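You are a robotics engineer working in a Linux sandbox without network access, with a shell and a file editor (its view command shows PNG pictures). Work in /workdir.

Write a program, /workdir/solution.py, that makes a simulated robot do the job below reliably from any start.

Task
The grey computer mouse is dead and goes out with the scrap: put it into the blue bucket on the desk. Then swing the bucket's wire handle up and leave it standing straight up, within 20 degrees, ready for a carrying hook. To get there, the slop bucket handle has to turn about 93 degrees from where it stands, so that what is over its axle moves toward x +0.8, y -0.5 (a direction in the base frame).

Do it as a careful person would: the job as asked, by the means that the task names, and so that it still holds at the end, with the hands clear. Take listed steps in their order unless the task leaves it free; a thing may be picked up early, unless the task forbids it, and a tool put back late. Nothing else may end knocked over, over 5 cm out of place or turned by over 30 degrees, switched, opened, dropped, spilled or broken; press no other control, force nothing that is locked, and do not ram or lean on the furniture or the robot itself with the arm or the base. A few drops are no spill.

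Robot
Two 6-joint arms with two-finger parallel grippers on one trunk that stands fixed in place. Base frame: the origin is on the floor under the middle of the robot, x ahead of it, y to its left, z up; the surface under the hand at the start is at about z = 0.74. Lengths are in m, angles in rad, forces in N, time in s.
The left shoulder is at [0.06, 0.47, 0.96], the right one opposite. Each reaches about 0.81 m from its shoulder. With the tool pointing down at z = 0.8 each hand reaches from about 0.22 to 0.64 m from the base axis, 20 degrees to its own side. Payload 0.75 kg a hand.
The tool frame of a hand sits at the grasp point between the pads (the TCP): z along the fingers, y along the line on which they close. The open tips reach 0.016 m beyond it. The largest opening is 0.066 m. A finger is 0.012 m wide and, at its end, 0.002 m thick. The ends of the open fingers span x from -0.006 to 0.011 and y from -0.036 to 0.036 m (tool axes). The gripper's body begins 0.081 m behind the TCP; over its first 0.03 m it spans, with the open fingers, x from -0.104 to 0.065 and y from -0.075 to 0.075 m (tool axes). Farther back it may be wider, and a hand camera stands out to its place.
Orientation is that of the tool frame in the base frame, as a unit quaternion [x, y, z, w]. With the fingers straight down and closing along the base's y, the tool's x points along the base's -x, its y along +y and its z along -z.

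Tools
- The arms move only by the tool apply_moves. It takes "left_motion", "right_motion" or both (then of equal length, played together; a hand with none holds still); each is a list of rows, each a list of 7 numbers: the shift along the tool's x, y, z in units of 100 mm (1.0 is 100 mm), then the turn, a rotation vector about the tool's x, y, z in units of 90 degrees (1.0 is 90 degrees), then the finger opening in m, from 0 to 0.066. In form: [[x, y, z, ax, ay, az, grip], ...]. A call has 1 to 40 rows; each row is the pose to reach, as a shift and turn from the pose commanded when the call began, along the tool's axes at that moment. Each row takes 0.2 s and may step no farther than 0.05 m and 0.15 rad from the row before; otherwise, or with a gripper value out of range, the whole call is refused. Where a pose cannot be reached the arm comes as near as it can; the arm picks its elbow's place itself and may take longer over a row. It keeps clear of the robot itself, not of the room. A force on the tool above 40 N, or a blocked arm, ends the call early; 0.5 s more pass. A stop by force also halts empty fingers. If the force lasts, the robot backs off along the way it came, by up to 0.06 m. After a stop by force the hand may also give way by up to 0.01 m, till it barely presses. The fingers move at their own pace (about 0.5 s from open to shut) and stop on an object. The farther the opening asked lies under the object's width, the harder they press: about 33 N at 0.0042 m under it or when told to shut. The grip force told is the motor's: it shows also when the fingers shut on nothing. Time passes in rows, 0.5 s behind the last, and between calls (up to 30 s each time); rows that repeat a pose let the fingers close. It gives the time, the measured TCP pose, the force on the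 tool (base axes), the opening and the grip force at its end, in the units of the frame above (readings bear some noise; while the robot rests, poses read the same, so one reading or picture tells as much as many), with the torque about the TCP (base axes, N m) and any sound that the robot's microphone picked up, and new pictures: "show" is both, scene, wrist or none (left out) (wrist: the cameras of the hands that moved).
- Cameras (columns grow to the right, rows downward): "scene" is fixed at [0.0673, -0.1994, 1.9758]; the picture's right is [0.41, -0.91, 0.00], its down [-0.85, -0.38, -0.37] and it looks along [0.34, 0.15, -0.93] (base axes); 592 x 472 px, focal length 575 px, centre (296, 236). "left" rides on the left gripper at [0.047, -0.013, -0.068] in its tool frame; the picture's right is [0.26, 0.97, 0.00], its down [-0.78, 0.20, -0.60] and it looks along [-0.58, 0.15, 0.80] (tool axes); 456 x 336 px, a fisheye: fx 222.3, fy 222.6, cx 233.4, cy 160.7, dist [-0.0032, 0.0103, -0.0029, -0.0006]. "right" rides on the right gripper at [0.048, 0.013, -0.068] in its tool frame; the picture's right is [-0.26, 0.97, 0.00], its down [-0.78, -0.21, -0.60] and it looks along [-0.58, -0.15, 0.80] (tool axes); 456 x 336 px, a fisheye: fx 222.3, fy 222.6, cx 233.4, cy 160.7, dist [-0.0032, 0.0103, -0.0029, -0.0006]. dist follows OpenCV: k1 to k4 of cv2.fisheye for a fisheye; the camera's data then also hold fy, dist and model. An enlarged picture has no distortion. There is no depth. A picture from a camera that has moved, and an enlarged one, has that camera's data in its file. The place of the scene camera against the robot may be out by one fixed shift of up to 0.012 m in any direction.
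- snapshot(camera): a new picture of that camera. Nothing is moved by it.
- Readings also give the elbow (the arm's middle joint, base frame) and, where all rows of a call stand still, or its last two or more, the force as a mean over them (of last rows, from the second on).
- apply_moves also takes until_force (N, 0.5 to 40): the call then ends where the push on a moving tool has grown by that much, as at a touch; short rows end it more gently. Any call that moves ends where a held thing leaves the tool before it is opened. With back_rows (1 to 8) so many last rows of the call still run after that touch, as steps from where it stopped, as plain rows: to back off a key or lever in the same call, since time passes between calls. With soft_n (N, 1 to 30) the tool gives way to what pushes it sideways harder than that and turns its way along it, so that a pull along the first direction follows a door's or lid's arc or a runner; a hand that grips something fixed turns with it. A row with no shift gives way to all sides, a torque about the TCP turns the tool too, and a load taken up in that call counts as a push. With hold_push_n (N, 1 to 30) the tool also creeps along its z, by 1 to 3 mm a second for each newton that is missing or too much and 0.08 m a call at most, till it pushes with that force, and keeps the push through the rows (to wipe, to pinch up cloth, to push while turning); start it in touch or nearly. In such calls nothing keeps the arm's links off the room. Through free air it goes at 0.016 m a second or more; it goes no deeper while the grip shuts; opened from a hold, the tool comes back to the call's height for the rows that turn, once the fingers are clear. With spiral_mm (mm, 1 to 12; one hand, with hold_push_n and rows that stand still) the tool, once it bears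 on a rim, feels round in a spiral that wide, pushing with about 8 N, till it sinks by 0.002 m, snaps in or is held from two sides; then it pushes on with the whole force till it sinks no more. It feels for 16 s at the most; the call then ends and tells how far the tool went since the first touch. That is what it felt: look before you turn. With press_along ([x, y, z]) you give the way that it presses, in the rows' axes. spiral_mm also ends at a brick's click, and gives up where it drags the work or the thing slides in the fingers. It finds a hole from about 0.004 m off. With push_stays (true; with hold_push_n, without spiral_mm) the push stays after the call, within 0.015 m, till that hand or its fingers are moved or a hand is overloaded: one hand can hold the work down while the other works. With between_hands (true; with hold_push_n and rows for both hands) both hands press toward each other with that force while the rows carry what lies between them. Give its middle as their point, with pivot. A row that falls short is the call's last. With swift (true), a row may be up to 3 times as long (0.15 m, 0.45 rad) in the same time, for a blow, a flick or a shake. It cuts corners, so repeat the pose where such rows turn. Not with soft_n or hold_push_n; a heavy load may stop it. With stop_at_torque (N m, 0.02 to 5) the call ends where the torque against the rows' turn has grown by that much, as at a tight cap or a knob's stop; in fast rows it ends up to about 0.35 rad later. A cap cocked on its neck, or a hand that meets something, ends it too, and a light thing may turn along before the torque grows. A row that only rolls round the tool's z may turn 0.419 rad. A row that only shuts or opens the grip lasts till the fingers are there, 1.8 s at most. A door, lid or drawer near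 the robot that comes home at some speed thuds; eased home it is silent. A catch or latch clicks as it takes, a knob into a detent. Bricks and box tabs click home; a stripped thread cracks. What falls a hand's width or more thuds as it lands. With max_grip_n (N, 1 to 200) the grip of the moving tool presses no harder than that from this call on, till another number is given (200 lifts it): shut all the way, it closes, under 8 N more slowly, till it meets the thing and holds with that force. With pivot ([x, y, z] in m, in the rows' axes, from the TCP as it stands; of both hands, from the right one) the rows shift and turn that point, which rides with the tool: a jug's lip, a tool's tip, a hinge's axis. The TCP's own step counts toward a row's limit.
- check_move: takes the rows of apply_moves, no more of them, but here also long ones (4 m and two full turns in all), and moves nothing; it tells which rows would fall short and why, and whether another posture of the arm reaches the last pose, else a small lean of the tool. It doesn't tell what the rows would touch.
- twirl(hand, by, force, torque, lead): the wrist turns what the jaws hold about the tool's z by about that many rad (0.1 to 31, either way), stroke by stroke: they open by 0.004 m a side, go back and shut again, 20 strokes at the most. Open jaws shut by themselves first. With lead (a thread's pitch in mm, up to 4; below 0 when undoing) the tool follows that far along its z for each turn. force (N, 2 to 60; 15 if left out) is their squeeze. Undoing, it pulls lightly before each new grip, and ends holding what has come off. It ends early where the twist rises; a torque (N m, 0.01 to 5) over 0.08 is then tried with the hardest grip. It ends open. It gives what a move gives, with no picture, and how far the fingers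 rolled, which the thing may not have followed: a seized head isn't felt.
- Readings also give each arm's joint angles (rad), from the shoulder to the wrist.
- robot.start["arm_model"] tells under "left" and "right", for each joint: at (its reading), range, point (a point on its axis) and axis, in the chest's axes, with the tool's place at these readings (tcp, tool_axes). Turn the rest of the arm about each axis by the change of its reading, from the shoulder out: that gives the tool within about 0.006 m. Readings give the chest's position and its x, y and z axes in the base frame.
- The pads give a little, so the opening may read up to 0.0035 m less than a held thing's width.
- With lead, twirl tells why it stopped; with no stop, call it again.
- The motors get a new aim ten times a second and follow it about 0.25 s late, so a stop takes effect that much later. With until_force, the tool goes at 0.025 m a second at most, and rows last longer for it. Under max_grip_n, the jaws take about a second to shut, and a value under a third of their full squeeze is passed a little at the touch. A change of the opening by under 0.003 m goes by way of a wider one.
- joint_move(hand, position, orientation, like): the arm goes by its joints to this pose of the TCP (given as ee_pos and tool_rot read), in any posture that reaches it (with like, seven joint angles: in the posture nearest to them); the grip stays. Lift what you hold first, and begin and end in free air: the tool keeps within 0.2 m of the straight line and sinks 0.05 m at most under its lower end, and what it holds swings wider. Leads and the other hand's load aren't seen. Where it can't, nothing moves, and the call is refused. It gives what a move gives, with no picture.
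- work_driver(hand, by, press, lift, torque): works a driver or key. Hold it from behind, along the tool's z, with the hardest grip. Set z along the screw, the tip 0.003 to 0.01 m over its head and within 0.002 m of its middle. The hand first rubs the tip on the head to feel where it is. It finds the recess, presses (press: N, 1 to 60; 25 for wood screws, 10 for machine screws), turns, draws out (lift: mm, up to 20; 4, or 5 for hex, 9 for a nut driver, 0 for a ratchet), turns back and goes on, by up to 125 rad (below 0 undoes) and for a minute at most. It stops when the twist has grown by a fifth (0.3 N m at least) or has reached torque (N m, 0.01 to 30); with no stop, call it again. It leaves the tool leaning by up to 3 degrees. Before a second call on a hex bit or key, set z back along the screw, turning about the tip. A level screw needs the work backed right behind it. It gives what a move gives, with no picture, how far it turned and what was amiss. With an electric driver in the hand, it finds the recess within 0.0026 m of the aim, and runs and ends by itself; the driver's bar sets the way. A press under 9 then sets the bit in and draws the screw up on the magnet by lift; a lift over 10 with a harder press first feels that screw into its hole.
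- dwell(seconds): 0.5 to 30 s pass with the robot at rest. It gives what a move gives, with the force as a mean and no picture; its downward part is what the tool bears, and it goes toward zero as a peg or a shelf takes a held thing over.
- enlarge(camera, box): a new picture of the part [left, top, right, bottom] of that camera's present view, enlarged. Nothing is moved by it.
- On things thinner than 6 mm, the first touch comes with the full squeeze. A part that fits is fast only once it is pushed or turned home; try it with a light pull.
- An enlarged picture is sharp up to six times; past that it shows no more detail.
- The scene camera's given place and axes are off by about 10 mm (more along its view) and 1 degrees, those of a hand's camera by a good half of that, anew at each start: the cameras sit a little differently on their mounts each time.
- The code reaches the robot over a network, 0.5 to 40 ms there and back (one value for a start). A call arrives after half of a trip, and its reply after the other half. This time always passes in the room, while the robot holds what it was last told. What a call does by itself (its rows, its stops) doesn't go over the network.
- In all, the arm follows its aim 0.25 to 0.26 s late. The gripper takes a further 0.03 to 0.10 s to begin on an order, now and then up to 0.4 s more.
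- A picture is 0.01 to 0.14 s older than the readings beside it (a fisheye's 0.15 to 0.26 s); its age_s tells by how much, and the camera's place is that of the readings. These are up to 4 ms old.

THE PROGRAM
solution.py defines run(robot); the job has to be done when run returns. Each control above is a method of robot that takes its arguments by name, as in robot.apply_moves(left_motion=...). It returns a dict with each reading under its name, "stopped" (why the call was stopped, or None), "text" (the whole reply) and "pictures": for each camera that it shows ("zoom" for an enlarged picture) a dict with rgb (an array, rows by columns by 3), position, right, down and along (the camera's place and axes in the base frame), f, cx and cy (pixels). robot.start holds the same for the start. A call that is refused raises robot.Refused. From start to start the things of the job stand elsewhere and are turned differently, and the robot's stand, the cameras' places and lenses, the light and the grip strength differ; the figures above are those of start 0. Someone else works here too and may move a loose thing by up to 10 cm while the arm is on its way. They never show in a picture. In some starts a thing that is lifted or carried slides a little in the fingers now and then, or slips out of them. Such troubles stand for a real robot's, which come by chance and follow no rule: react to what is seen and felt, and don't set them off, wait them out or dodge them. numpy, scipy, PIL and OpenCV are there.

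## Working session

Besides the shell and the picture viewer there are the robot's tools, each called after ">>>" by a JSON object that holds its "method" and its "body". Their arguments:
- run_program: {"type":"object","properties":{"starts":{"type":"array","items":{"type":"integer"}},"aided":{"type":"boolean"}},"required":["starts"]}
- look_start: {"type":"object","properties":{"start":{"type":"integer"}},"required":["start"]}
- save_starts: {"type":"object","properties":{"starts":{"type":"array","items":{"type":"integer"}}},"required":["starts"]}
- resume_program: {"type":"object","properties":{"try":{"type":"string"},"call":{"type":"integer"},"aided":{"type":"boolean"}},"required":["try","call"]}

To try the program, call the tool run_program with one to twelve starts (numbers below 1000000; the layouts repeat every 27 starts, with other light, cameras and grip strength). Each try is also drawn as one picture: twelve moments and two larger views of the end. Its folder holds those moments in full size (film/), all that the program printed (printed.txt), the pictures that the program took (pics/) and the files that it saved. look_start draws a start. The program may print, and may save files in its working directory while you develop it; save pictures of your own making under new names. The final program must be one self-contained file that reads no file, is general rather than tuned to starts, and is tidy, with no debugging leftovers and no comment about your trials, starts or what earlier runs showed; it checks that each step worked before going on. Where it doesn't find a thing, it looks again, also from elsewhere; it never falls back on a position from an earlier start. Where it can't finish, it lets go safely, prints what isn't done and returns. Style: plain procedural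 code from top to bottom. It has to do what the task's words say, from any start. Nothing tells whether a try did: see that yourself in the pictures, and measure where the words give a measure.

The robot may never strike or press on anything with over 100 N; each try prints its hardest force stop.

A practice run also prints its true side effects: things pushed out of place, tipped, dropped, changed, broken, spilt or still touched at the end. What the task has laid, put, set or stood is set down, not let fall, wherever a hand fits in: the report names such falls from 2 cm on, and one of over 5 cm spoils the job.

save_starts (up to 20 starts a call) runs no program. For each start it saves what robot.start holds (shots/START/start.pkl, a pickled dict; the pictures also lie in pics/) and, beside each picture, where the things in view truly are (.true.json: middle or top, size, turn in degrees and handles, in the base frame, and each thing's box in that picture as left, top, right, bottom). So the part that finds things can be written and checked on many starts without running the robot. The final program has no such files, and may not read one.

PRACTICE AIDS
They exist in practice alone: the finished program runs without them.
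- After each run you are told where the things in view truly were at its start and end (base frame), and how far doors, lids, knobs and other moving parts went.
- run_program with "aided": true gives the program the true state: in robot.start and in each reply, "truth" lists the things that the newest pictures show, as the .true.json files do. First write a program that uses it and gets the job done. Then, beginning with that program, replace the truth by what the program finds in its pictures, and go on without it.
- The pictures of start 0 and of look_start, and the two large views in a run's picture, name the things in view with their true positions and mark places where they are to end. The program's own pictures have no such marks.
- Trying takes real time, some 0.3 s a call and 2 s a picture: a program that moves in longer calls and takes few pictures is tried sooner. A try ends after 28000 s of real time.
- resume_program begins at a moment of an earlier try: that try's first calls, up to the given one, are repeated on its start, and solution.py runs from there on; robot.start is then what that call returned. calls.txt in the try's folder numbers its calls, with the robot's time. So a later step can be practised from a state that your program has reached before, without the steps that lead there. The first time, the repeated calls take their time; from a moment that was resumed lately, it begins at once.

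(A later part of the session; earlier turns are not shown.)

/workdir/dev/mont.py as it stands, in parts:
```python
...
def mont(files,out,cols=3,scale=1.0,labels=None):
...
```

View /workdir/dev/m1.png

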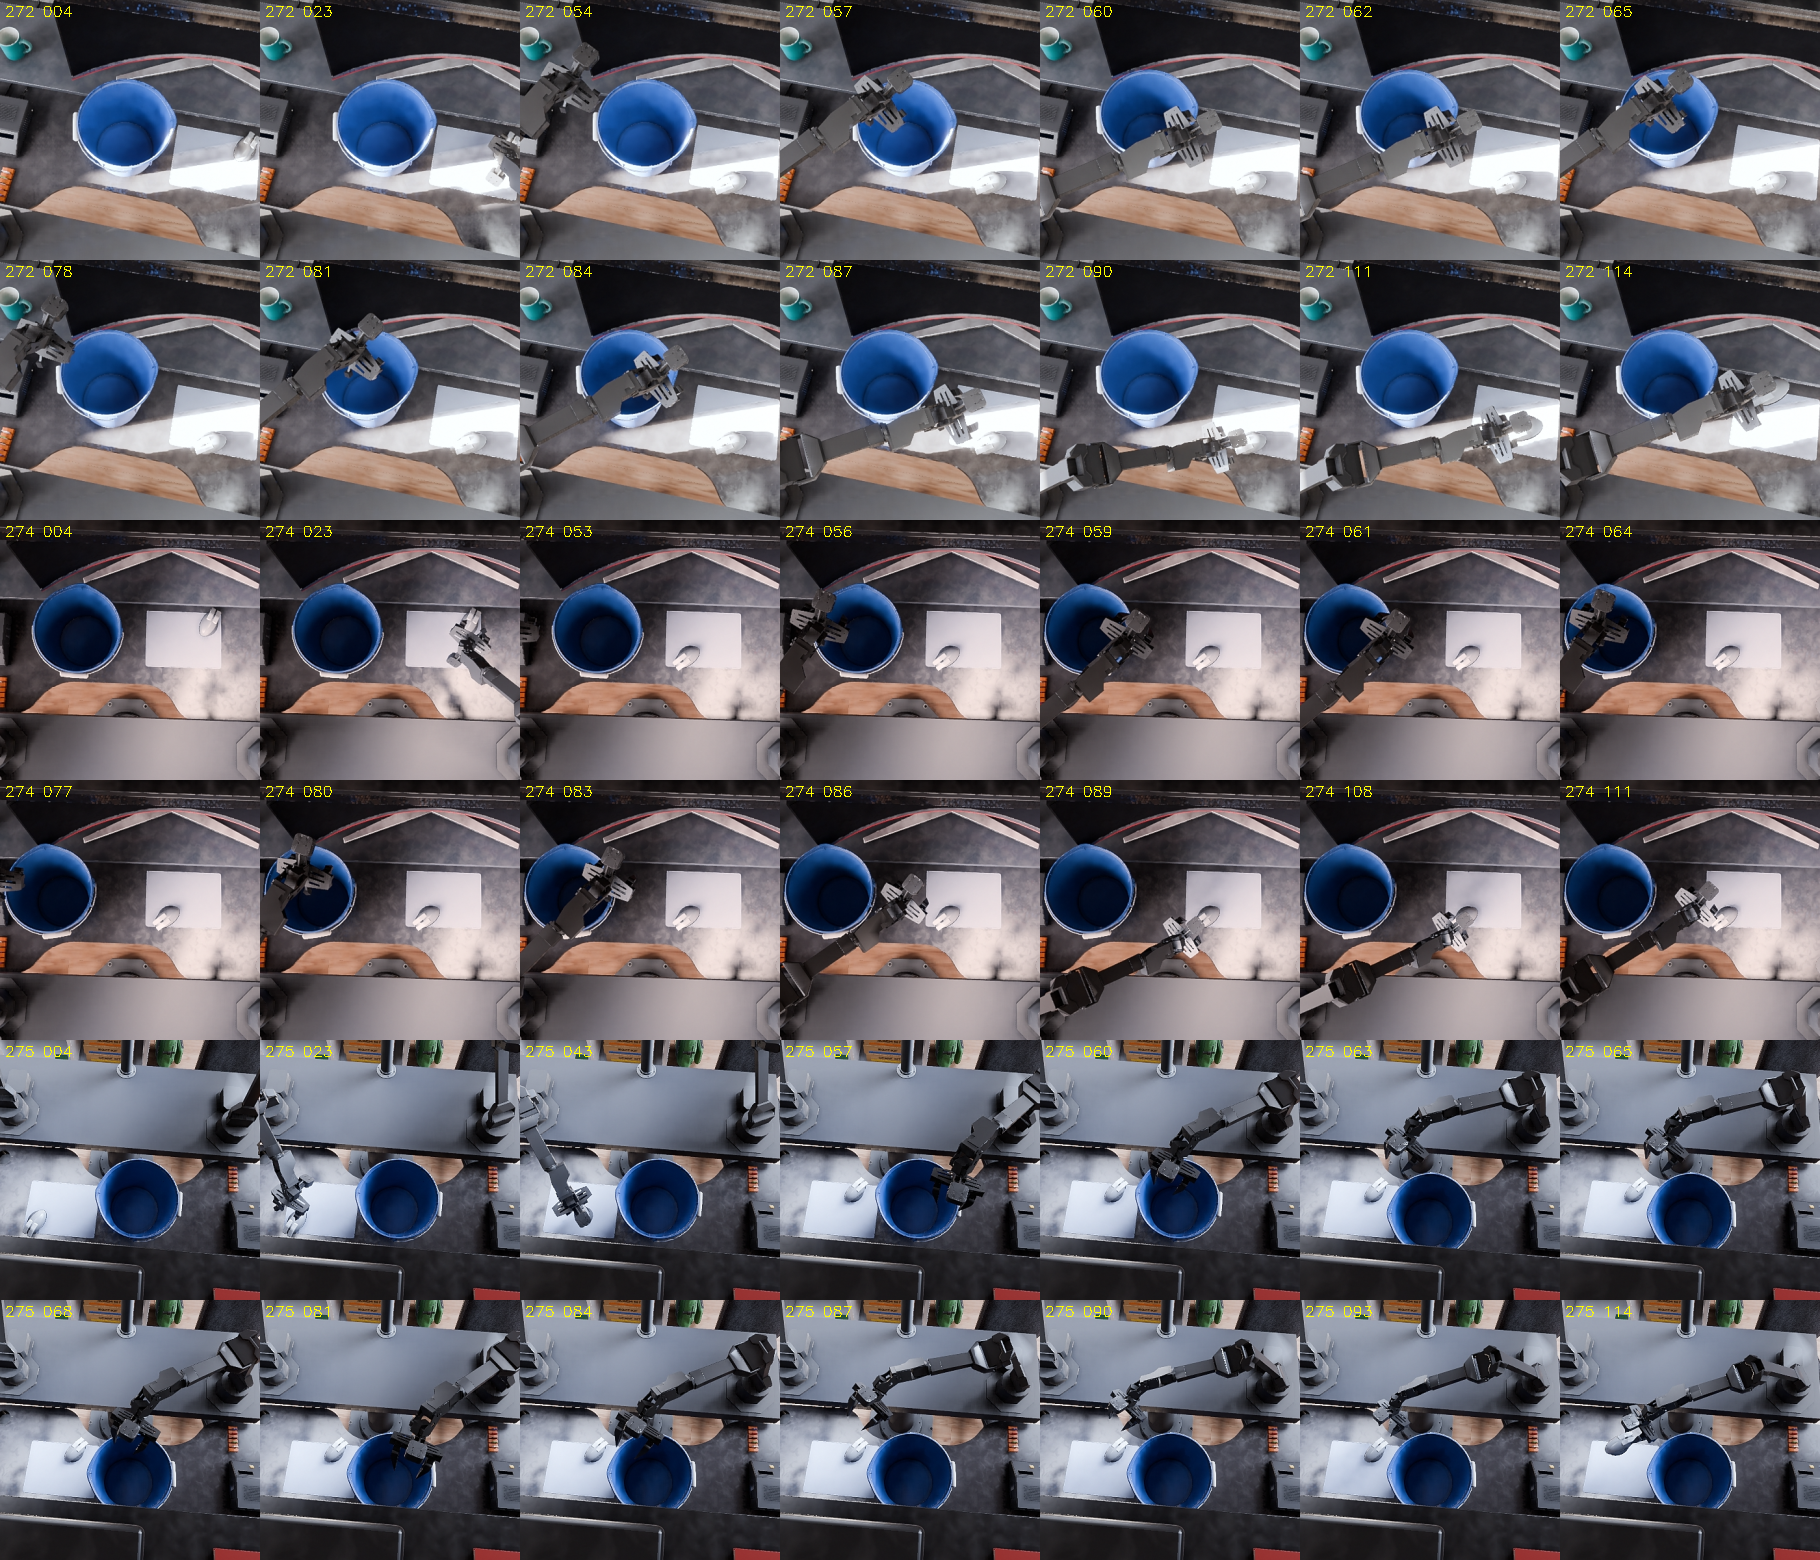

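>>> {"method": "run_program", "body": {"starts": [279,280,281,282,283,284,285,286,287,288,289,290]}}

```text
start 279: the program ran to its end; ended at 226 s after 147 calls; force stops 0; side effects: none; picture: runs/050_start279/film.png
truly, at the start (base frame, m): grey mouse middle [0.51, -0.33, 0.762], turned -118.0 degrees; slop bucket middle [0.433, 0.125, 0.872], turned -18.0 degrees; slop bucket handle middle [0.392, -0.001, 0.978], turned to 93.0 degrees (shut 93.0, open -93.0); grey headphones middle [0.52, -0.585, 1.121], turned -90.0 degrees; computer music button middle [0.376, 0.569, 0.788], slid to -0.0 (shut 0.0, open 0.003); inkjet scanner output flap middle [0.573, -0.402, 1.446], turned to -0.0 degrees (shut 0.0, open 62.0); blue memory card middle [0.21, 0.51, 0.759], turned -90.0 degrees; memory card rack middle [0.25, 0.51, 0.747], turned -90.0 degrees; computer middle [0.45, 0.61, 0.785], turned -90.0 degrees
truly, at the end (base frame, m): grey mouse middle [0.467, 0.12, 0.763], turned 81.0 degrees; slop bucket middle [0.434, 0.125, 0.872], turned -18.0 degrees; slop bucket handle middle [0.434, 0.125, 1.118], turned to 0.2 degrees (shut 93.0, open -93.0); grey headphones middle [0.52, -0.585, 1.121], turned -90.0 degrees; blue memory card middle [0.21, 0.51, 0.759], turned -90.0 degrees; red memory card middle [0.23, 0.51, 0.759], turned -90.0 degrees; black memory card middle [0.25, 0.51, 0.759], turned -90.0 degrees; white memory card middle [0.29, 0.51, 0.759], turned -90.0 degrees; memory card rack middle [0.25, 0.51, 0.747], turned -90.0 degrees; mouse mat middle [0.443, -0.228, 0.741], turned -180.0 degrees; computer middle [0.45, 0.61, 0.785], turned -90.0 degrees
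truly, parts that move: slop bucket handle turns from 93 (shut) to -93 (open) degrees: 93 at the start, 0.2 to 93 on the way, 0.2 at the end; computer music button slides from 0 (shut) to 3 (open) mm: -0 at the start, -0 to -0 on the way, -0 at the end; inkjet scanner output flap turns from 0 (shut) to 62 (open) degrees: -0 at the start, -0 to -0 on the way, -0 at the end; channel one fader slides from 0 (shut) to 55 (open) mm: -0 at the start, -0 to -0 on the way, -0 at the end; channel one pan knob turns from 0 (shut) to 240 (open) degrees: 120 at the start, 120 to 120 on the way, 120 at the end; microphone turns from 0 (shut) to 80 (open) degrees: 0 at the start, 0 to 0 on the way, 0 at the end
The mouse lies in the bucket and the handle stands upright.

start 280: the program ran to its end; ended at 194 s after 130 calls; force stops 0; side effects: none; picture: runs/050_start280/film.png
truly, at the start (base frame, m): grey mouse middle [0.51, -0.111, 0.762], turned -118.0 degrees; slop bucket middle [0.444, 0.285, 0.872], turned -180.0 degrees; slop bucket handle middle [0.443, 0.418, 0.978], turned to 93.0 degrees (shut 93.0, open -93.0); grey headphones middle [0.52, -0.585, 1.121], turned -90.0 degrees
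truly, at the end (base frame, m): grey mouse middle [0.468, 0.27, 0.763], turned 52.0 degrees; slop bucket middle [0.444, 0.284, 0.872], turned -180.0 degrees; slop bucket handle middle [0.444, 0.291, 1.118], turned to 2.8 degrees (shut 93.0, open -93.0); grey headphones middle [0.52, -0.585, 1.121], turned -90.0 degrees; red memory card middle [0.23, 0.51, 0.759], turned -90.0 degrees; blue memory card middle [0.21, 0.51, 0.759], turned -90.0 degrees; computer music button middle [0.376, 0.569, 0.788], slid to -0.0 (shut 0.0, open 0.003); black memory card middle [0.25, 0.51, 0.759], turned -90.0 degrees; green memory card middle [0.27, 0.51, 0.759], turned -90.0 degrees; computer backup button middle [0.376, 0.611, 0.788], slid to -0.0 (shut 0.0, open 0.003); white memory card middle [0.29, 0.51, 0.759], turned -90.0 degrees; memory card rack middle [0.25, 0.51, 0.747], turned -90.0 degrees; computer middle [0.45, 0.61, 0.785], turned -90.0 degrees; channel one fader middle [0.492, -0.755, 0.802], slid to -0.0 (shut 0.0, open 0.055)
truly, parts that move: slop bucket handle turns from 93 (shut) to -93 (open) degrees: 93 at the start, 2.8 to 93 on the way, 2.8 at the end; computer music button slides from 0 (shut) to 3 (open) mm: -0 at the start, -0 to -0 on the way, -0 at the end; computer backup button slides from 0 (shut) to 3 (open) mm: -0 at the start, -0 to -0 on the way, -0 at the end; curved monitor power switch turns from 0 (shut) to 24 (open) degrees: 24 at the start, 24 to 24 on the way, 24 at the end; microphone turns from 0 (shut) to 80 (open) degrees: 0 at the start, 0 to 0 on the way, 0 at the end; channel one fader slides from 0 (shut) to 55 (open) mm: -0 at the start, -0 to -0 on the way, -0 at the end
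The mouse lies in the bucket and the handle stands upright.

start 281: the program ran to its end; ended at 219 s after 142 calls; force stops 0; side effects: none; picture: runs/050_start281/film.png
truly, at the start (base frame, m): grey mouse middle [0.547, -0.402, 0.762], turned -118.0 degrees; slop bucket middle [0.463, 0.089, 0.872], turned -67.0 degrees; slop bucket handle middle [0.341, 0.038, 0.978], turned to 93.0 degrees (shut 93.0, open -93.0); grey headphones middle [0.52, -0.685, 1.121], turned -90.0 degrees; computer music button middle [0.376, 0.469, 0.788], slid to -0.0 (shut 0.0, open 0.003); computer backup button middle [0.376, 0.511, 0.788], slid to -0.0 (shut 0.0, open 0.003); computer write button middle [0.376, 0.553, 0.788], slid to -0.0 (shut 0.0, open 0.003); computer power button middle [0.376, 0.595, 0.788], slid to -0.0 (shut 0.0, open 0.003); blue memory card middle [0.21, 0.41, 0.759], turned -90.0 degrees; computer middle [0.45, 0.51, 0.785], turned -90.0 degrees; memory card rack middle [0.25, 0.41, 0.747], turned -90.0 degrees
truly, at the end (base frame, m): grey mouse middle [0.488, 0.086, 0.763], turned 84.0 degrees; slop bucket middle [0.464, 0.089, 0.872], turned -67.0 degrees; slop bucket handle middle [0.46, 0.087, 1.118], turned to 1.8 degrees (shut 93.0, open -93.0); grey headphones middle [0.52, -0.685, 1.121], turned -90.0 degrees; computer write button middle [0.376, 0.553, 0.788], slid to -0.0 (shut 0.0, open 0.003); computer power button middle [0.376, 0.595, 0.788], slid to -0.0 (shut 0.0, open 0.003); computer backup button middle [0.376, 0.511, 0.788], slid to -0.0 (shut 0.0, open 0.003); computer music button middle [0.376, 0.469, 0.788], slid to -0.0 (shut 0.0, open 0.003); microphone middle [0.396, -0.72, 1.338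], turned to 0.0 degrees (shut 0.0, open 80.0); mouse mat middle [0.48, -0.3, 0.741], turned 180.0 degrees; memory card rack middle [0.25, 0.41, 0.747], turned -90.0 degrees; computer middle [0.45, 0.51, 0.785], turned -90.0 degrees
truly, parts that move: slop bucket handle turns from 93 (shut) to -93 (open) degrees: 93 at the start, 1.8 to 93 on the way, 1.8 at the end; computer music button slides from 0 (shut) to 3 (open) mm: -0 at the start, -0 to -0 on the way, -0 at the end; computer backup button slides from 0 (shut) to 3 (open) mm: -0 at the start, -0 to -0 on the way, -0 at the end; computer write button slides from 0 (shut) to 3 (open) mm: -0 at the start, -0 to -0 on the way, -0 at the end; computer power button slides from 0 (shut) to 3 (open) mm: -0 at the start, -0 to -0 on the way, -0 at the end; channel one pan knob turns from 0 (shut) to 240 (open) degrees: 120 at the start, 120 to 120 on the way, 120 at the end; curved monitor power switch turns from 0 (shut) to 24 (open) degrees: 24 at the start, 24 to 24 on the way, 24 at the end; microphone turns from 0 (shut) to 80 (open) degrees: 0 at the start, 0 to 0 on the way, 0 at the end
The mouse lies in the bucket and the handle stands upright.

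start 282: the program ran to its end; ended at 147 s after 103 calls; force stops 0; side effects: none; picture: runs/050_start282/film.png
truly, at the start (base frame, m): grey mouse middle [0.46, 0.032, 0.762], turned -118.0 degrees; slop bucket middle [0.413, 0.466, 0.872], turned -174.0 degrees; slop bucket handle middle [0.398, 0.598, 0.978], turned to 93.0 degrees (shut 93.0, open -93.0); grey headphones middle [0.47, -0.435, 1.121], turned -90.0 degrees; microphone middle [0.346, -0.47, 1.338], turned to 0.0 degrees (shut 0.0, open 80.0); channel one fader middle [0.442, -0.605, 0.802], slid to -0.0 (shut 0.0, open 0.055); channel two fader middle [0.442, -0.635, 0.802], slid to -0.0 (shut 0.0, open 0.055); channel three fader middle [0.458, -0.665, 0.805], slid to 0.017 (shut 0.0, open 0.055); channel one pan knob middle [0.53, -0.605, 0.822], turned to 120.0 degrees (shut 0.0, open 240.0); channel two pan knob middle [0.53, -0.635, 0.822], turned to 120.0 degrees (shut 0.0, open 240.0); channel one send knob middle [0.572, -0.605, 0.83], turned to -0.0 degrees (shut 0.0, open 240.0); channel three pan knob middle [0.53, -0.665, 0.822], turned to 120.0 degrees (shut 0.0, open 240.0); channel two send knob middle [0.572, -0.635, 0.83], turned to -0.0 degrees (shut 0.0, open 240.0); channel four pan knob middle [0.53, -0.695, 0.822], turned to 120.0 degrees (shut 0.0, open 240.0); channel three send knob middle [0.572, -0.665, 0.83], turned to -0.0 degrees (shut 0.0, open 240.0); channel one bass knob middle [0.614, -0.605, 0.838], turned to 120.0 degrees (shut 0.0, open 240.0)
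truly, at the end (base frame, m): grey mouse middle [0.42, 0.463, 0.763], turned -64.0 degrees; slop bucket middle [0.413, 0.466, 0.872], turned -173.0 degrees; slop bucket handle middle [0.413, 0.469, 1.118], turned to 1.6 degrees (shut 93.0, open -93.0); grey headphones middle [0.47, -0.435, 1.121], turned -90.0 degrees; microphone middle [0.346, -0.47, 1.338], turned to 0.0 degrees (shut 0.0, open 80.0); channel one fader middle [0.442, -0.605, 0.802], slid to -0.0 (shut 0.0, open 0.055); channel two fader middle [0.442, -0.635, 0.802], slid to -0.0 (shut 0.0, open 0.055); channel three fader middle [0.458, -0.665, 0.805], slid to 0.017 (shut 0.0, open 0.055); channel one pan knob middle [0.53, -0.605, 0.822], turned to 120.0 degrees (shut 0.0, open 240.0); green memory card middle [0.22, 0.66, 0.759], turned -90.0 degrees; blue memory card middle [0.16, 0.66, 0.759], turned -90.0 degrees; channel two pan knob middle [0.53, -0.635, 0.822], turned to 120.0 degrees (shut 0.0, open 240.0); channel four fader middle [0.478, -0.695, 0.809], slid to 0.0374 (shut 0.0, open 0.055); memory card rack middle [0.2, 0.66, 0.747], turned -90.0 degrees; channel five fader middle [0.455, -0.725, 0.805], slid to 0.0137 (shut 0.0, open 0.055); channel three pan knob middle [0.53, -0.665, 0.822], turned to 120.0 degrees (shut 0.0, open 240.0)
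truly, parts that move: slop bucket handle turns from 93 (shut) to -93 (open) degrees: 93 at the start, 1.6 to 93 on the way, 1.6 at the end; microphone turns from 0 (shut) to 80 (open) degrees: 0 at the start, 0 to 0 on the way, 0 at the end; channel one fader slides from 0 (shut) to 55 (open) mm: -0 at the start, -0 to -0 on the way, -0 at the end; channel two fader slides from 0 (shut) to 55 (open) mm: -0 at the start, -0 to -0 on the way, -0 at the end; channel three fader slides from 0 (shut) to 55 (open) mm: 17 at the start, 17 to 17 on the way, 17 at the end; channel one pan knob turns from 0 (shut) to 240 (open) degrees: 120 at the start, 120 to 120 on the way, 120 at the end; channel two pan knob turns from 0 (shut) to 240 (open) degrees: 120 at the start, 120 to 120 on the way, 120 at the end; channel one send knob turns from 0 (shut) to 240 (open) degrees: -0 at the start, -0 to -0 on the way, -0 at the end
The mouse lies in the bucket and the handle stands upright.

start 283: the program ran to its end; ended at 207 s after 134 calls; force stops 0; side effects: none; picture: runs/050_start283/film.png
truly, at the start (base frame, m): grey mouse middle [0.537, -0.402, 0.762], turned -118.0 degrees; slop bucket middle [0.461, 0.122, 0.872], turned 139.0 degrees; slop bucket handle middle [0.548, 0.222, 0.978], turned to 93.0 degrees (shut 93.0, open -93.0); grey headphones middle [0.52, -0.685, 1.121], turned -90.0 degrees; computer music button middle [0.376, 0.469, 0.788], slid to -0.0 (shut 0.0, open 0.003); computer backup button middle [0.376, 0.511, 0.788], slid to -0.0 (shut 0.0, open 0.003); computer write button middle [0.376, 0.553, 0.788], slid to -0.0 (shut 0.0, open 0.003); computer power button middle [0.376, 0.595, 0.788], slid to -0.0 (shut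 0.0, open 0.003); red memory card middle [0.23, 0.41, 0.759], turned -90.0 degrees; blue memory card middle [0.21, 0.41, 0.759], turned -90.0 degrees; computer middle [0.45, 0.51, 0.785], turned -90.0 degrees; memory card rack middle [0.25, 0.41, 0.747], turned -90.0 degrees
truly, at the end (base frame, m): grey mouse middle [0.486, 0.123, 0.763], turned 113.0 degrees; slop bucket middle [0.461, 0.121, 0.872], turned 139.0 degrees; slop bucket handle middle [0.461, 0.122, 1.118], turned to 0.0 degrees (shut 93.0, open -93.0); grey headphones middle [0.52, -0.685, 1.121], turned -90.0 degrees; computer write button middle [0.376, 0.553, 0.788], slid to -0.0 (shut 0.0, open 0.003); computer power button middle [0.376, 0.595, 0.788], slid to -0.0 (shut 0.0, open 0.003); computer backup button middle [0.376, 0.511, 0.788], slid to -0.0 (shut 0.0, open 0.003); computer music button middle [0.376, 0.469, 0.788], slid to -0.0 (shut 0.0, open 0.003); blue memory card middle [0.21, 0.41, 0.759], turned -90.0 degrees; red memory card middle [0.23, 0.41, 0.759], turned -90.0 degrees; black memory card middle [0.25, 0.41, 0.759], turned -90.0 degrees; green memory card middle [0.27, 0.41, 0.759], turned -90.0 degrees; white memory card middle [0.29, 0.41, 0.759], turned -90.0 degrees; mouse mat middle [0.47, -0.3, 0.741], turned -180.0 degrees; memory card rack middle [0.25, 0.41, 0.747], turned -90.0 degrees; computer middle [0.45, 0.51, 0.785], turned -90.0 degrees
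truly, parts that move: slop bucket handle turns from 93 (shut) to -93 (open) degrees: 93 at the start, 0 to 93 on the way, 0 at the end; computer music button slides from 0 (shut) to 3 (open) mm: -0 at the start, -0 to -0 on the way, -0 at the end; computer backup button slides from 0 (shut) to 3 (open) mm: -0 at the start, -0 to -0 on the way, -0 at the end; computer write button slides from 0 (shut) to 3 (open) mm: -0 at the start, -0 to -0 on the way, -0 at the end; computer power button slides from 0 (shut) to 3 (open) mm: -0 at the start, -0 to -0 on the way, -0 at the end; curved monitor power switch turns from 0 (shut) to 24 (open) degrees: 24 at the start, 24 to 24 on the way, 24 at the end; microphone turns from 0 (shut) to 80 (open) degrees: 0 at the start, 0 to 0 on the way, 0 at the end
The mouse lies in the bucket and the handle stands upright.

start 284: the program ran to its end; ended at 253 s after 158 calls; force stops 0; side effects: none; picture: runs/050_start284/film.png
truly, at the start (base frame, m): grey mouse middle [0.486, -0.202, 0.762], turned -118.0 degrees; slop bucket middle [0.441, 0.266, 0.872], turned 39.0 degrees; slop bucket handle middle [0.524, 0.163, 0.978], turned to 93.0 degrees (shut 93.0, open -93.0); grey headphones middle [0.52, -0.485, 1.121], turned -90.0 degrees; red memory card middle [0.23, 0.61, 0.759], turned -90.0 degrees; blue memory card middle [0.21, 0.61, 0.759], turned -90.0 degrees; memory card rack middle [0.25, 0.61, 0.747], turned -90.0 degrees; microphone boom middle [0.534, -0.7, 1.456], turned to 0.0 degrees (shut 0.0, open 70.0); channel one fader middle [0.492, -0.655, 0.802], slid to -0.0 (shut 0.0, open 0.055)
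truly, at the end (base frame, m): grey mouse middle [0.463, 0.259, 0.763], turned 79.0 degrees; slop bucket middle [0.441, 0.27, 0.872], turned 39.0 degrees; slop bucket handle middle [0.443, 0.268, 1.118], turned to 1.2 degrees (shut 93.0, open -93.0); grey headphones middle [0.52, -0.485, 1.121], turned -90.0 degrees; channel one fader middle [0.492, -0.655, 0.802], slid to -0.0 (shut 0.0, open 0.055); computer music button middle [0.376, 0.669, 0.788], slid to -0.0 (shut 0.0, open 0.003); channel two fader middle [0.492, -0.685, 0.802], slid to -0.0 (shut 0.0, open 0.055)
truly, parts that move: slop bucket handle turns from 93 (shut) to -93 (open) degrees: 93 at the start, 1.2 to 93 on the way, 1.2 at the end; microphone boom turns from 0 (shut) to 70 (open) degrees: 0 at the start, 0 to 0 on the way, 0 at the end; channel one fader slides from 0 (shut) to 55 (open) mm: -0 at the start, -0 to -0 on the way, -0 at the end; channel two fader slides from 0 (shut) to 55 (open) mm: -0 at the start, -0 to -0 on the way, -0 at the end; channel one pan knob turns from 0 (shut) to 240 (open) degrees: 120 at the start, 120 to 120 on the way, 120 at the end; computer music button slides from 0 (shut) to 3 (open) mm: -0 at the start, -0 to -0 on the way, -0 at the end; curved monitor power switch turns from 0 (shut) to 24 (open) degrees: 24 at the start, 24 to 24 on the way, 24 at the end
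The mouse has slipped from the fingers.
The mouse lies in the bucket and the handle stands upright.

start 285: the program ran to its end; ended at 207 s after 135 calls; force stops 0; side effects: none; picture: runs/050_start285/film.png
truly, at the start (base frame, m): grey mouse middle [0.481, -0.302, 0.762], turned -118.0 degrees; slop bucket middle [0.443, 0.152, 0.872], turned -96.0 degrees; slop bucket handle middle [0.311, 0.166, 0.978], turned to 93.0 degrees (shut 93.0, open -93.0); grey headphones middle [0.52, -0.585, 1.121], turned -90.0 degrees; computer music button middle [0.376, 0.569, 0.788], slid to -0.0 (shut 0.0, open 0.003); inkjet scanner output flap middle [0.573, -0.402, 1.446], turned to -0.0 degrees (shut 0.0, open 62.0); computer backup button middle [0.376, 0.611, 0.788], slid to -0.0 (shut 0.0, open 0.003); blue memory card middle [0.21, 0.51, 0.759], turned -90.0 degrees; memory card rack middle [0.25, 0.51, 0.747], turned -90.0 degrees; computer write button middle [0.376, 0.653, 0.788], slid to -0.0 (shut 0.0, open 0.003); computer middle [0.45, 0.61, 0.785], turned -90.0 degrees
truly, at the end (base frame, m): grey mouse middle [0.456, 0.154, 0.763], turned 118.0 degrees; slop bucket middle [0.444, 0.152, 0.872], turned -96.0 degrees; slop bucket handle middle [0.445, 0.152, 1.118], turned to -0.4 degrees (shut 93.0, open -93.0); grey headphones middle [0.52, -0.585, 1.121], turned -90.0 degrees; microphone middle [0.396, -0.62, 1.338], turned to 0.0 degrees (shut 0.0, open 80.0); black memory card middle [0.25, 0.51, 0.759], turned -90.0 degrees; green memory card middle [0.27, 0.51, 0.759], turned -90.0 degrees; computer music button middle [0.376, 0.569, 0.788], slid to -0.0 (shut 0.0, open 0.003); white memory card middle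 [0.29, 0.51, 0.759], turned -90.0 degrees; computer backup button middle [0.376, 0.611, 0.788], slid to -0.0 (shut 0.0, open 0.003); memory card rack middle [0.25, 0.51, 0.747], turned -90.0 degrees; computer middle [0.45, 0.61, 0.785], turned -90.0 degrees; mouse mat middle [0.414, -0.2, 0.741], turned 180.0 degrees
truly, parts that move: slop bucket handle turns from 93 (shut) to -93 (open) degrees: 93 at the start, -0.4 to 93 on the way, -0.4 at the end; computer music button slides from 0 (shut) to 3 (open) mm: -0 at the start, -0 to -0 on the way, -0 at the end; inkjet scanner output flap turns from 0 (shut) to 62 (open) degrees: -0 at the start, -0 to -0 on the way, -0 at the end; computer backup button slides from 0 (shut) to 3 (open) mm: -0 at the start, -0 to -0 on the way, -0 at the end; computer write button slides from 0 (shut) to 3 (open) mm: -0 at the start, -0 to -0 on the way, -0 at the end; curved monitor power switch turns from 0 (shut) to 24 (open) degrees: 24 at the start, 24 to 24 on the way, 24 at the end; microphone turns from 0 (shut) to 80 (open) degrees: 0 at the start, 0 to 0 on the way, 0 at the end
The mouse lies in the bucket and the handle stands upright.

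start 286: the program ran to its end; ended at 202 s after 131 calls; force stops 0; side effects: none; picture: runs/050_start286/film.png
truly, at the start (base frame, m): grey mouse middle [0.51, -0.335, 0.762], turned -118.0 degrees; slop bucket middle [0.474, 0.119, 0.872], turned 45.0 degrees; slop bucket handle middle [0.567, 0.025, 0.978], turned to 93.0 degrees (shut 93.0, open -93.0); grey headphones middle [0.52, -0.635, 1.121], turned -90.0 degrees; computer music button middle [0.376, 0.519, 0.788], slid to -0.0 (shut 0.0, open 0.003); computer backup button middle [0.376, 0.561, 0.788], slid to -0.0 (shut 0.0, open 0.003); computer write button middle [0.376, 0.603, 0.788], slid to -0.0 (shut 0.0, open 0.003); red memory card middle [0.23, 0.46, 0.759], turned -90.0 degrees; blue memory card middle [0.21, 0.46, 0.759], turned -90.0 degrees; memory card rack middle [0.25, 0.46, 0.747], turned -90.0 degrees; computer power button middle [0.376, 0.645, 0.788], slid to -0.0 (shut 0.0, open 0.003); computer middle [0.45, 0.56, 0.785], turned -90.0 degrees
truly, at the end (base frame, m): grey mouse middle [0.504, 0.121, 0.763], turned 91.0 degrees; slop bucket middle [0.476, 0.115, 0.872], turned 47.0 degrees; slop bucket handle middle [0.474, 0.117, 1.118], turned to -1.5 degrees (shut 93.0, open -93.0); grey headphones middle [0.52, -0.635, 1.121], turned -90.0 degrees; computer backup button middle [0.376, 0.561, 0.788], slid to -0.0 (shut 0.0, open 0.003); computer music button middle [0.376, 0.519, 0.788], slid to -0.0 (shut 0.0, open 0.003); computer write button middle [0.376, 0.603, 0.788], slid to -0.0 (shut 0.0, open 0.003); computer power button middle [0.376, 0.645, 0.788], slid to -0.0 (shut 0.0, open 0.003); memory card rack middle [0.25, 0.46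, 0.747], turned -90.0 degrees; computer middle [0.45, 0.56, 0.785], turned -90.0 degrees; mouse mat middle [0.443, -0.233, 0.741], turned 180.0 degrees
truly, parts that move: slop bucket handle turns from 93 (shut) to -93 (open) degrees: 93 at the start, -1.5 to 93 on the way, -1.5 at the end; computer music button slides from 0 (shut) to 3 (open) mm: -0 at the start, -0 to -0 on the way, -0 at the end; computer backup button slides from 0 (shut) to 3 (open) mm: -0 at the start, -0 to -0 on the way, -0 at the end; computer write button slides from 0 (shut) to 3 (open) mm: -0 at the start, -0 to -0 on the way, -0 at the end; computer power button slides from 0 (shut) to 3 (open) mm: -0 at the start, -0 to -0 on the way, -0 at the end; curved monitor power switch turns from 0 (shut) to 24 (open) degrees: 24 at the start, 24 to 24 on the way, 24 at the end; microphone turns from 0 (shut) to 80 (open) degrees: 0 at the start, 0 to 0 on the way, 0 at the end
The mouse lies in the bucket and the handle stands upright.

start 287: the program ran to its end; ended at 217 s after 137 calls; force stops 0; side effects: none; picture: runs/050_start287/film.png
truly, at the start (base frame, m): grey mouse middle [0.541, -0.402, 0.762], turned -118.0 degrees; slop bucket middle [0.474, 0.104, 0.872], turned -64.0 degrees; slop bucket handle middle [0.354, 0.047, 0.978], turned to 93.0 degrees (shut 93.0, open -93.0); grey headphones middle [0.52, -0.685, 1.121], turned -90.0 degrees; computer music button middle [0.376, 0.469, 0.788], slid to -0.0 (shut 0.0, open 0.003); computer backup button middle [0.376, 0.511, 0.788], slid to -0.0 (shut 0.0, open 0.003); computer write button middle [0.376, 0.553, 0.788], slid to -0.0 (shut 0.0, open 0.003); computer power button middle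 [0.376, 0.595, 0.788], slid to -0.0 (shut 0.0, open 0.003); white memory card middle [0.29, 0.41, 0.759], turned -90.0 degrees; green memory card middle [0.27, 0.41, 0.759], turned -90.0 degrees; red memory card middle [0.23, 0.41, 0.759], turned -90.0 degrees; blue memory card middle [0.21, 0.41, 0.759], turned -90.0 degrees; computer middle [0.45, 0.51, 0.785], turned -90.0 degrees; memory card rack middle [0.25, 0.41, 0.747], turned -90.0 degrees
truly, at the end (base frame, m): grey mouse middle [0.51, 0.108, 0.763], turned 121.0 degrees; slop bucket middle [0.475, 0.104, 0.872], turned -64.0 degrees; slop bucket handle middle [0.471, 0.102, 1.118], turned to 1.9 degrees (shut 93.0, open -93.0); grey headphones middle [0.52, -0.685, 1.121], turned -90.0 degrees; computer write button middle [0.376, 0.553, 0.788], slid to -0.0 (shut 0.0, open 0.003); computer power button middle [0.376, 0.595, 0.788], slid to -0.0 (shut 0.0, open 0.003); computer backup button middle [0.376, 0.511, 0.788], slid to -0.0 (shut 0.0, open 0.003); computer music button middle [0.376, 0.469, 0.788], slid to -0.0 (shut 0.0, open 0.003); red memory card middle [0.23, 0.41, 0.759], turned -90.0 degrees; blue memory card middle [0.21, 0.41, 0.759], turned -90.0 degrees; green memory card middle [0.27, 0.41, 0.759], turned -90.0 degrees; white memory card middle [0.29, 0.41, 0.759], turned -90.0 degrees; microphone middle [0.396, -0.72, 1.338], turned to 0.0 degrees (shut 0.0, open 80.0); mouse mat middle [0.474, -0.3, 0.741], turned -180.0 degrees; memory card rack middle [0.25, 0.41, 0.747], turned -90.0 degrees; computer middle [0.45, 0.51, 0.785], turned -90.0 degrees
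truly, parts that move: slop bucket handle turns from 93 (shut) to -93 (open) degrees: 93 at the start, 1.9 to 93 on the way, 1.9 at the end; computer music button slides from 0 (shut) to 3 (open) mm: -0 at the start, -0 to -0 on the way, -0 at the end; computer backup button slides from 0 (shut) to 3 (open) mm: -0 at the start, -0 to -0 on the way, -0 at the end; computer write button slides from 0 (shut) to 3 (open) mm: -0 at the start, -0 to -0 on the way, -0 at the end; computer power button slides from 0 (shut) to 3 (open) mm: -0 at the start, -0 to -0 on the way, -0 at the end; curved monitor power switch turns from 0 (shut) to 24 (open) degrees: 24 at the start, 24 to 24 on the way, 24 at the end; microphone turns from 0 (shut) to 80 (open) degrees: 0 at the start, 0 to 0 on the way, 0 at the end
The mouse lies in the bucket and the handle stands upright.

start 288: the program ran to its end; ended at 218 s after 138 calls; force stops 0; side effects: none; picture: runs/050_start288/film.png
truly, at the start (base frame, m): grey mouse middle [0.553, -0.402, 0.762], turned -118.0 degrees; slop bucket middle [0.46, 0.085, 0.872], turned -24.0 degrees; slop bucket handle middle [0.407, -0.037, 0.978], turned to 93.0 degrees (shut 93.0, open -93.0); grey headphones middle [0.52, -0.685, 1.121], turned -90.0 degrees; computer music button middle [0.376, 0.469, 0.788], slid to -0.0 (shut 0.0, open 0.003); computer backup button middle [0.376, 0.511, 0.788], slid to -0.0 (shut 0.0, open 0.003); computer write button middle [0.376, 0.553, 0.788], slid to -0.0 (shut 0.0, open 0.003); computer power button middle [0.376, 0.595, 0.788], slid to -0.0 (shut 0.0, open 0.003); white memory card middle [0.29, 0.41, 0.759], turned -90.0 degrees; green memory card middle [0.27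, 0.41, 0.759], turned -90.0 degrees; black memory card middle [0.25, 0.41, 0.759], turned -90.0 degrees; red memory card middle [0.23, 0.41, 0.759], turned -90.0 degrees; blue memory card middle [0.21, 0.41, 0.759], turned -90.0 degrees; computer middle [0.45, 0.51, 0.785], turned -90.0 degrees; memory card rack middle [0.25, 0.41, 0.747], turned -90.0 degrees
truly, at the end (base frame, m): grey mouse middle [0.49, 0.09, 0.763], turned 97.0 degrees; slop bucket middle [0.461, 0.085, 0.872], turned -23.0 degrees; slop bucket handle middle [0.46, 0.082, 1.118], turned to 1.8 degrees (shut 93.0, open -93.0); grey headphones middle [0.52, -0.685, 1.121], turned -90.0 degrees; computer write button middle [0.376, 0.553, 0.788], slid to -0.0 (shut 0.0, open 0.003); computer power button middle [0.376, 0.595, 0.788], slid to -0.0 (shut 0.0, open 0.003); computer backup button middle [0.376, 0.511, 0.788], slid to -0.0 (shut 0.0, open 0.003); computer music button middle [0.376, 0.469, 0.788], slid to -0.0 (shut 0.0, open 0.003); blue memory card middle [0.21, 0.41, 0.759], turned -90.0 degrees; red memory card middle [0.23, 0.41, 0.759], turned -90.0 degrees; black memory card middle [0.25, 0.41, 0.759], turned -90.0 degrees; green memory card middle [0.27, 0.41, 0.759], turned -90.0 degrees; white memory card middle [0.29, 0.41, 0.759], turned -90.0 degrees; mouse mat middle [0.486, -0.3, 0.741], turned -180.0 degrees; memory card rack middle [0.25, 0.41, 0.747], turned -90.0 degrees; computer middle [0.45, 0.51, 0.785], turned -90.0 degrees
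truly, parts that move: slop bucket handle turns from 93 (shut) to -93 (open) degrees: 93 at the start, 1.8 to 93 on the way, 1.8 at the end; computer music button slides from 0 (shut) to 3 (open) mm: -0 at the start, -0 to -0 on the way, -0 at the end; computer backup button slides from 0 (shut) to 3 (open) mm: -0 at the start, -0 to -0 on the way, -0 at the end; computer write button slides from 0 (shut) to 3 (open) mm: -0 at the start, -0 to -0 on the way, -0 at the end; computer power button slides from 0 (shut) to 3 (open) mm: -0 at the start, -0 to -0 on the way, -0 at the end; curved monitor power switch turns from 0 (shut) to 24 (open) degrees: 24 at the start, 24 to 24 on the way, 24 at the end; microphone turns from 0 (shut) to 80 (open) degrees: 0 at the start, 0 to 0 on the way, 0 at the end
The mouse lies in the bucket and the handle stands upright.

start 289: the program ran to its end; ended at 236 s after 155 calls; force stops 0; side effects: none; picture: runs/050_start289/film.png
truly, at the start (base frame, m): grey mouse middle [0.51, -0.33, 0.762], turned -118.0 degrees; slop bucket middle [0.419, 0.119, 0.872], turned -166.0 degrees; slop bucket handle middle [0.387, 0.248, 0.978], turned to 93.0 degrees (shut 93.0, open -93.0); grey headphones middle [0.52, -0.585, 1.121], turned -90.0 degrees; computer music button middle [0.376, 0.569, 0.788], slid to -0.0 (shut 0.0, open 0.003); white memory card middle [0.29, 0.51, 0.759], turned -90.0 degrees; computer backup button middle [0.376, 0.611, 0.788], slid to -0.0 (shut 0.0, open 0.003); black memory card middle [0.25, 0.51, 0.759], turned -90.0 degrees; red memory card middle [0.23, 0.51, 0.759], turned -90.0 degrees; blue memory card middle [0.21, 0.51, 0.759], turned -90.0 degrees; memory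 card rack middle [0.25, 0.51, 0.747], turned -90.0 degrees; computer write button middle [0.376, 0.653, 0.788], slid to -0.0 (shut 0.0, open 0.003); computer middle [0.45, 0.61, 0.785], turned -90.0 degrees; computer power button middle [0.376, 0.695, 0.788], slid to -0.0 (shut 0.0, open 0.003)
truly, at the end (base frame, m): grey mouse middle [0.493, 0.088, 0.763], turned 78.0 degrees; slop bucket middle [0.48, 0.088, 0.872], turned -158.0 degrees; slop bucket handle middle [0.48, 0.087, 1.118], turned to -0.2 degrees (shut 93.0, open -93.0); grey headphones middle [0.52, -0.585, 1.121], turned -90.0 degrees; blue memory card middle [0.21, 0.51, 0.759], turned -90.0 degrees; red memory card middle [0.23, 0.51, 0.759], turned -90.0 degrees; black memory card middle [0.25, 0.51, 0.759], turned -90.0 degrees; computer music button middle [0.376, 0.569, 0.788], slid to -0.0 (shut 0.0, open 0.003); memory card rack middle [0.25, 0.51, 0.747], turned -90.0 degrees; mouse mat middle [0.443, -0.228, 0.741], turned -180.0 degrees; computer middle [0.45, 0.61, 0.785], turned -90.0 degrees
truly, parts that move: slop bucket handle turns from 93 (shut) to -93 (open) degrees: 93 at the start, -0.2 to 93 on the way, -0.2 at the end; computer music button slides from 0 (shut) to 3 (open) mm: -0 at the start, -0 to -0 on the way, -0 at the end; computer backup button slides from 0 (shut) to 3 (open) mm: -0 at the start, -0 to -0 on the way, -0 at the end; computer write button slides from 0 (shut) to 3 (open) mm: -0 at the start, -0 to -0 on the way, -0 at the end; computer power button slides from 0 (shut) to 3 (open) mm: -0 at the start, -0 to -0 on the way, -0 at the end; channel one fader slides from 0 (shut) to 55 (open) mm: -0 at the start, -0 to -0 on the way, -0 at the end
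The mouse lies in the bucket and the handle stands upright.

start 290: the program ran to its end; ended at 337 s after 211 calls; force stops 0; side effects: none; picture: runs/050_start290/film.png
truly, at the start (base frame, m): grey mouse middle [0.48, -0.302, 0.762], turned -118.0 degrees; slop bucket middle [0.465, 0.134, 0.872], turned -18.0 degrees; slop bucket handle middle [0.424, 0.008, 0.978], turned to 93.0 degrees (shut 93.0, open -93.0); grey headphones middle [0.52, -0.585, 1.121], turned -90.0 degrees; computer music button middle [0.376, 0.569, 0.788], slid to -0.0 (shut 0.0, open 0.003); white memory card middle [0.29, 0.51, 0.759], turned -90.0 degrees; computer backup button middle [0.376, 0.611, 0.788], slid to -0.0 (shut 0.0, open 0.003); red memory card middle [0.23, 0.51, 0.759], turned -90.0 degrees; blue memory card middle [0.21, 0.51, 0.759], turned -90.0 degrees; memory card rack middle [0.25, 0.51, 0.747], turned -90.0 degrees; computer write button middle [0.376, 0.653, 0.788], slid to -0.0 (shut 0.0, open 0.003); computer middle [0.45, 0.61, 0.785], turned -90.0 degrees; computer power button middle [0.376, 0.695, 0.788], slid to -0.0 (shut 0.0, open 0.003)
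truly, at the end (base frame, m): grey mouse middle [0.496, 0.147, 0.763], turned -59.0 degrees; slop bucket middle [0.467, 0.135, 0.872], turned -17.0 degrees; slop bucket handle middle [0.465, 0.131, 1.118], turned to 2.0 degrees (shut 93.0, open -93.0); grey headphones middle [0.52, -0.585, 1.121], turned -90.0 degrees; white memory card middle [0.29, 0.51, 0.759], turned -90.0 degrees; memory card rack middle [0.25, 0.51, 0.747], turned -90.0 degrees; mouse mat middle [0.413, -0.2, 0.741], turned -180.0 degrees; computer middle [0.45, 0.61, 0.785], turned -90.0 degrees; remote control pod middle [0.635, -0.525, 0.848], turned -110.0 degrees
truly, parts that move: slop bucket handle turns from 93 (shut) to -93 (open) degrees: 93 at the start, 2 to 93 on the way, 2 at the end; computer music button slides from 0 (shut) to 3 (open) mm: -0 at the start, -0 to -0 on the way, -0 at the end; computer backup button slides from 0 (shut) to 3 (open) mm: -0 at the start, -0 to -0 on the way, -0 at the end; computer write button slides from 0 (shut) to 3 (open) mm: -0 at the start, -0 to -0 on the way, -0 at the end; computer power button slides from 0 (shut) to 3 (open) mm: -0 at the start, -0 to -0 on the way, -0 at the end; channel one fader slides from 0 (shut) to 55 (open) mm: -0 at the start, -0 to -0 on the way, -0 at the end; curved monitor power switch turns from 0 (shut) to 24 (open) degrees: 24 at the start, 24 to 24 on the way, 24 at the end; microphone turns from 0 (shut) to 80 (open) degrees: 0 at the start, 0 to 0 on the way, 0 at the end
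The mouse has slipped from the fingers.
The mouse lies in the bucket and the handle stands upright.
```

```bash
cd /workdir; python - <<'EOF'
import sys,glob,cv2,numpy as np
sys.path.insert(0,'dev'); from mont import mont
ims=[];lab=[]
for f in sorted(glob.glob('runs/050_start289/pics/*_scene.png'))[4:11]:
    ims.append(cv2.resize(cv2.imread(f)[40:440,110:510],(260,260),interpolation=cv2.INTER_AREA)); lab.append('289 '+f.split('/')[-1][:3])
for f in sorted(glob.glob('runs/050_start290/pics/*_zoom.png'))[-10:]+sorted(glob.glob('runs/050_start290/pics/*_left.png'))[-11:]:
    im=cv2.imread(f); h,w=im.shape[:2]; im=im[:,(w-h)//2:(w+h)//2] if w>h else im
    ims.append(cv2.resize(im,(260,260),interpolation=cv2.INTER_AREA)); lab.append('290 '+f.split('/')[-1][:5])
mont(ims,'dev/m1.png',7,1,lab)
EOF
```

```text
(no output)
```

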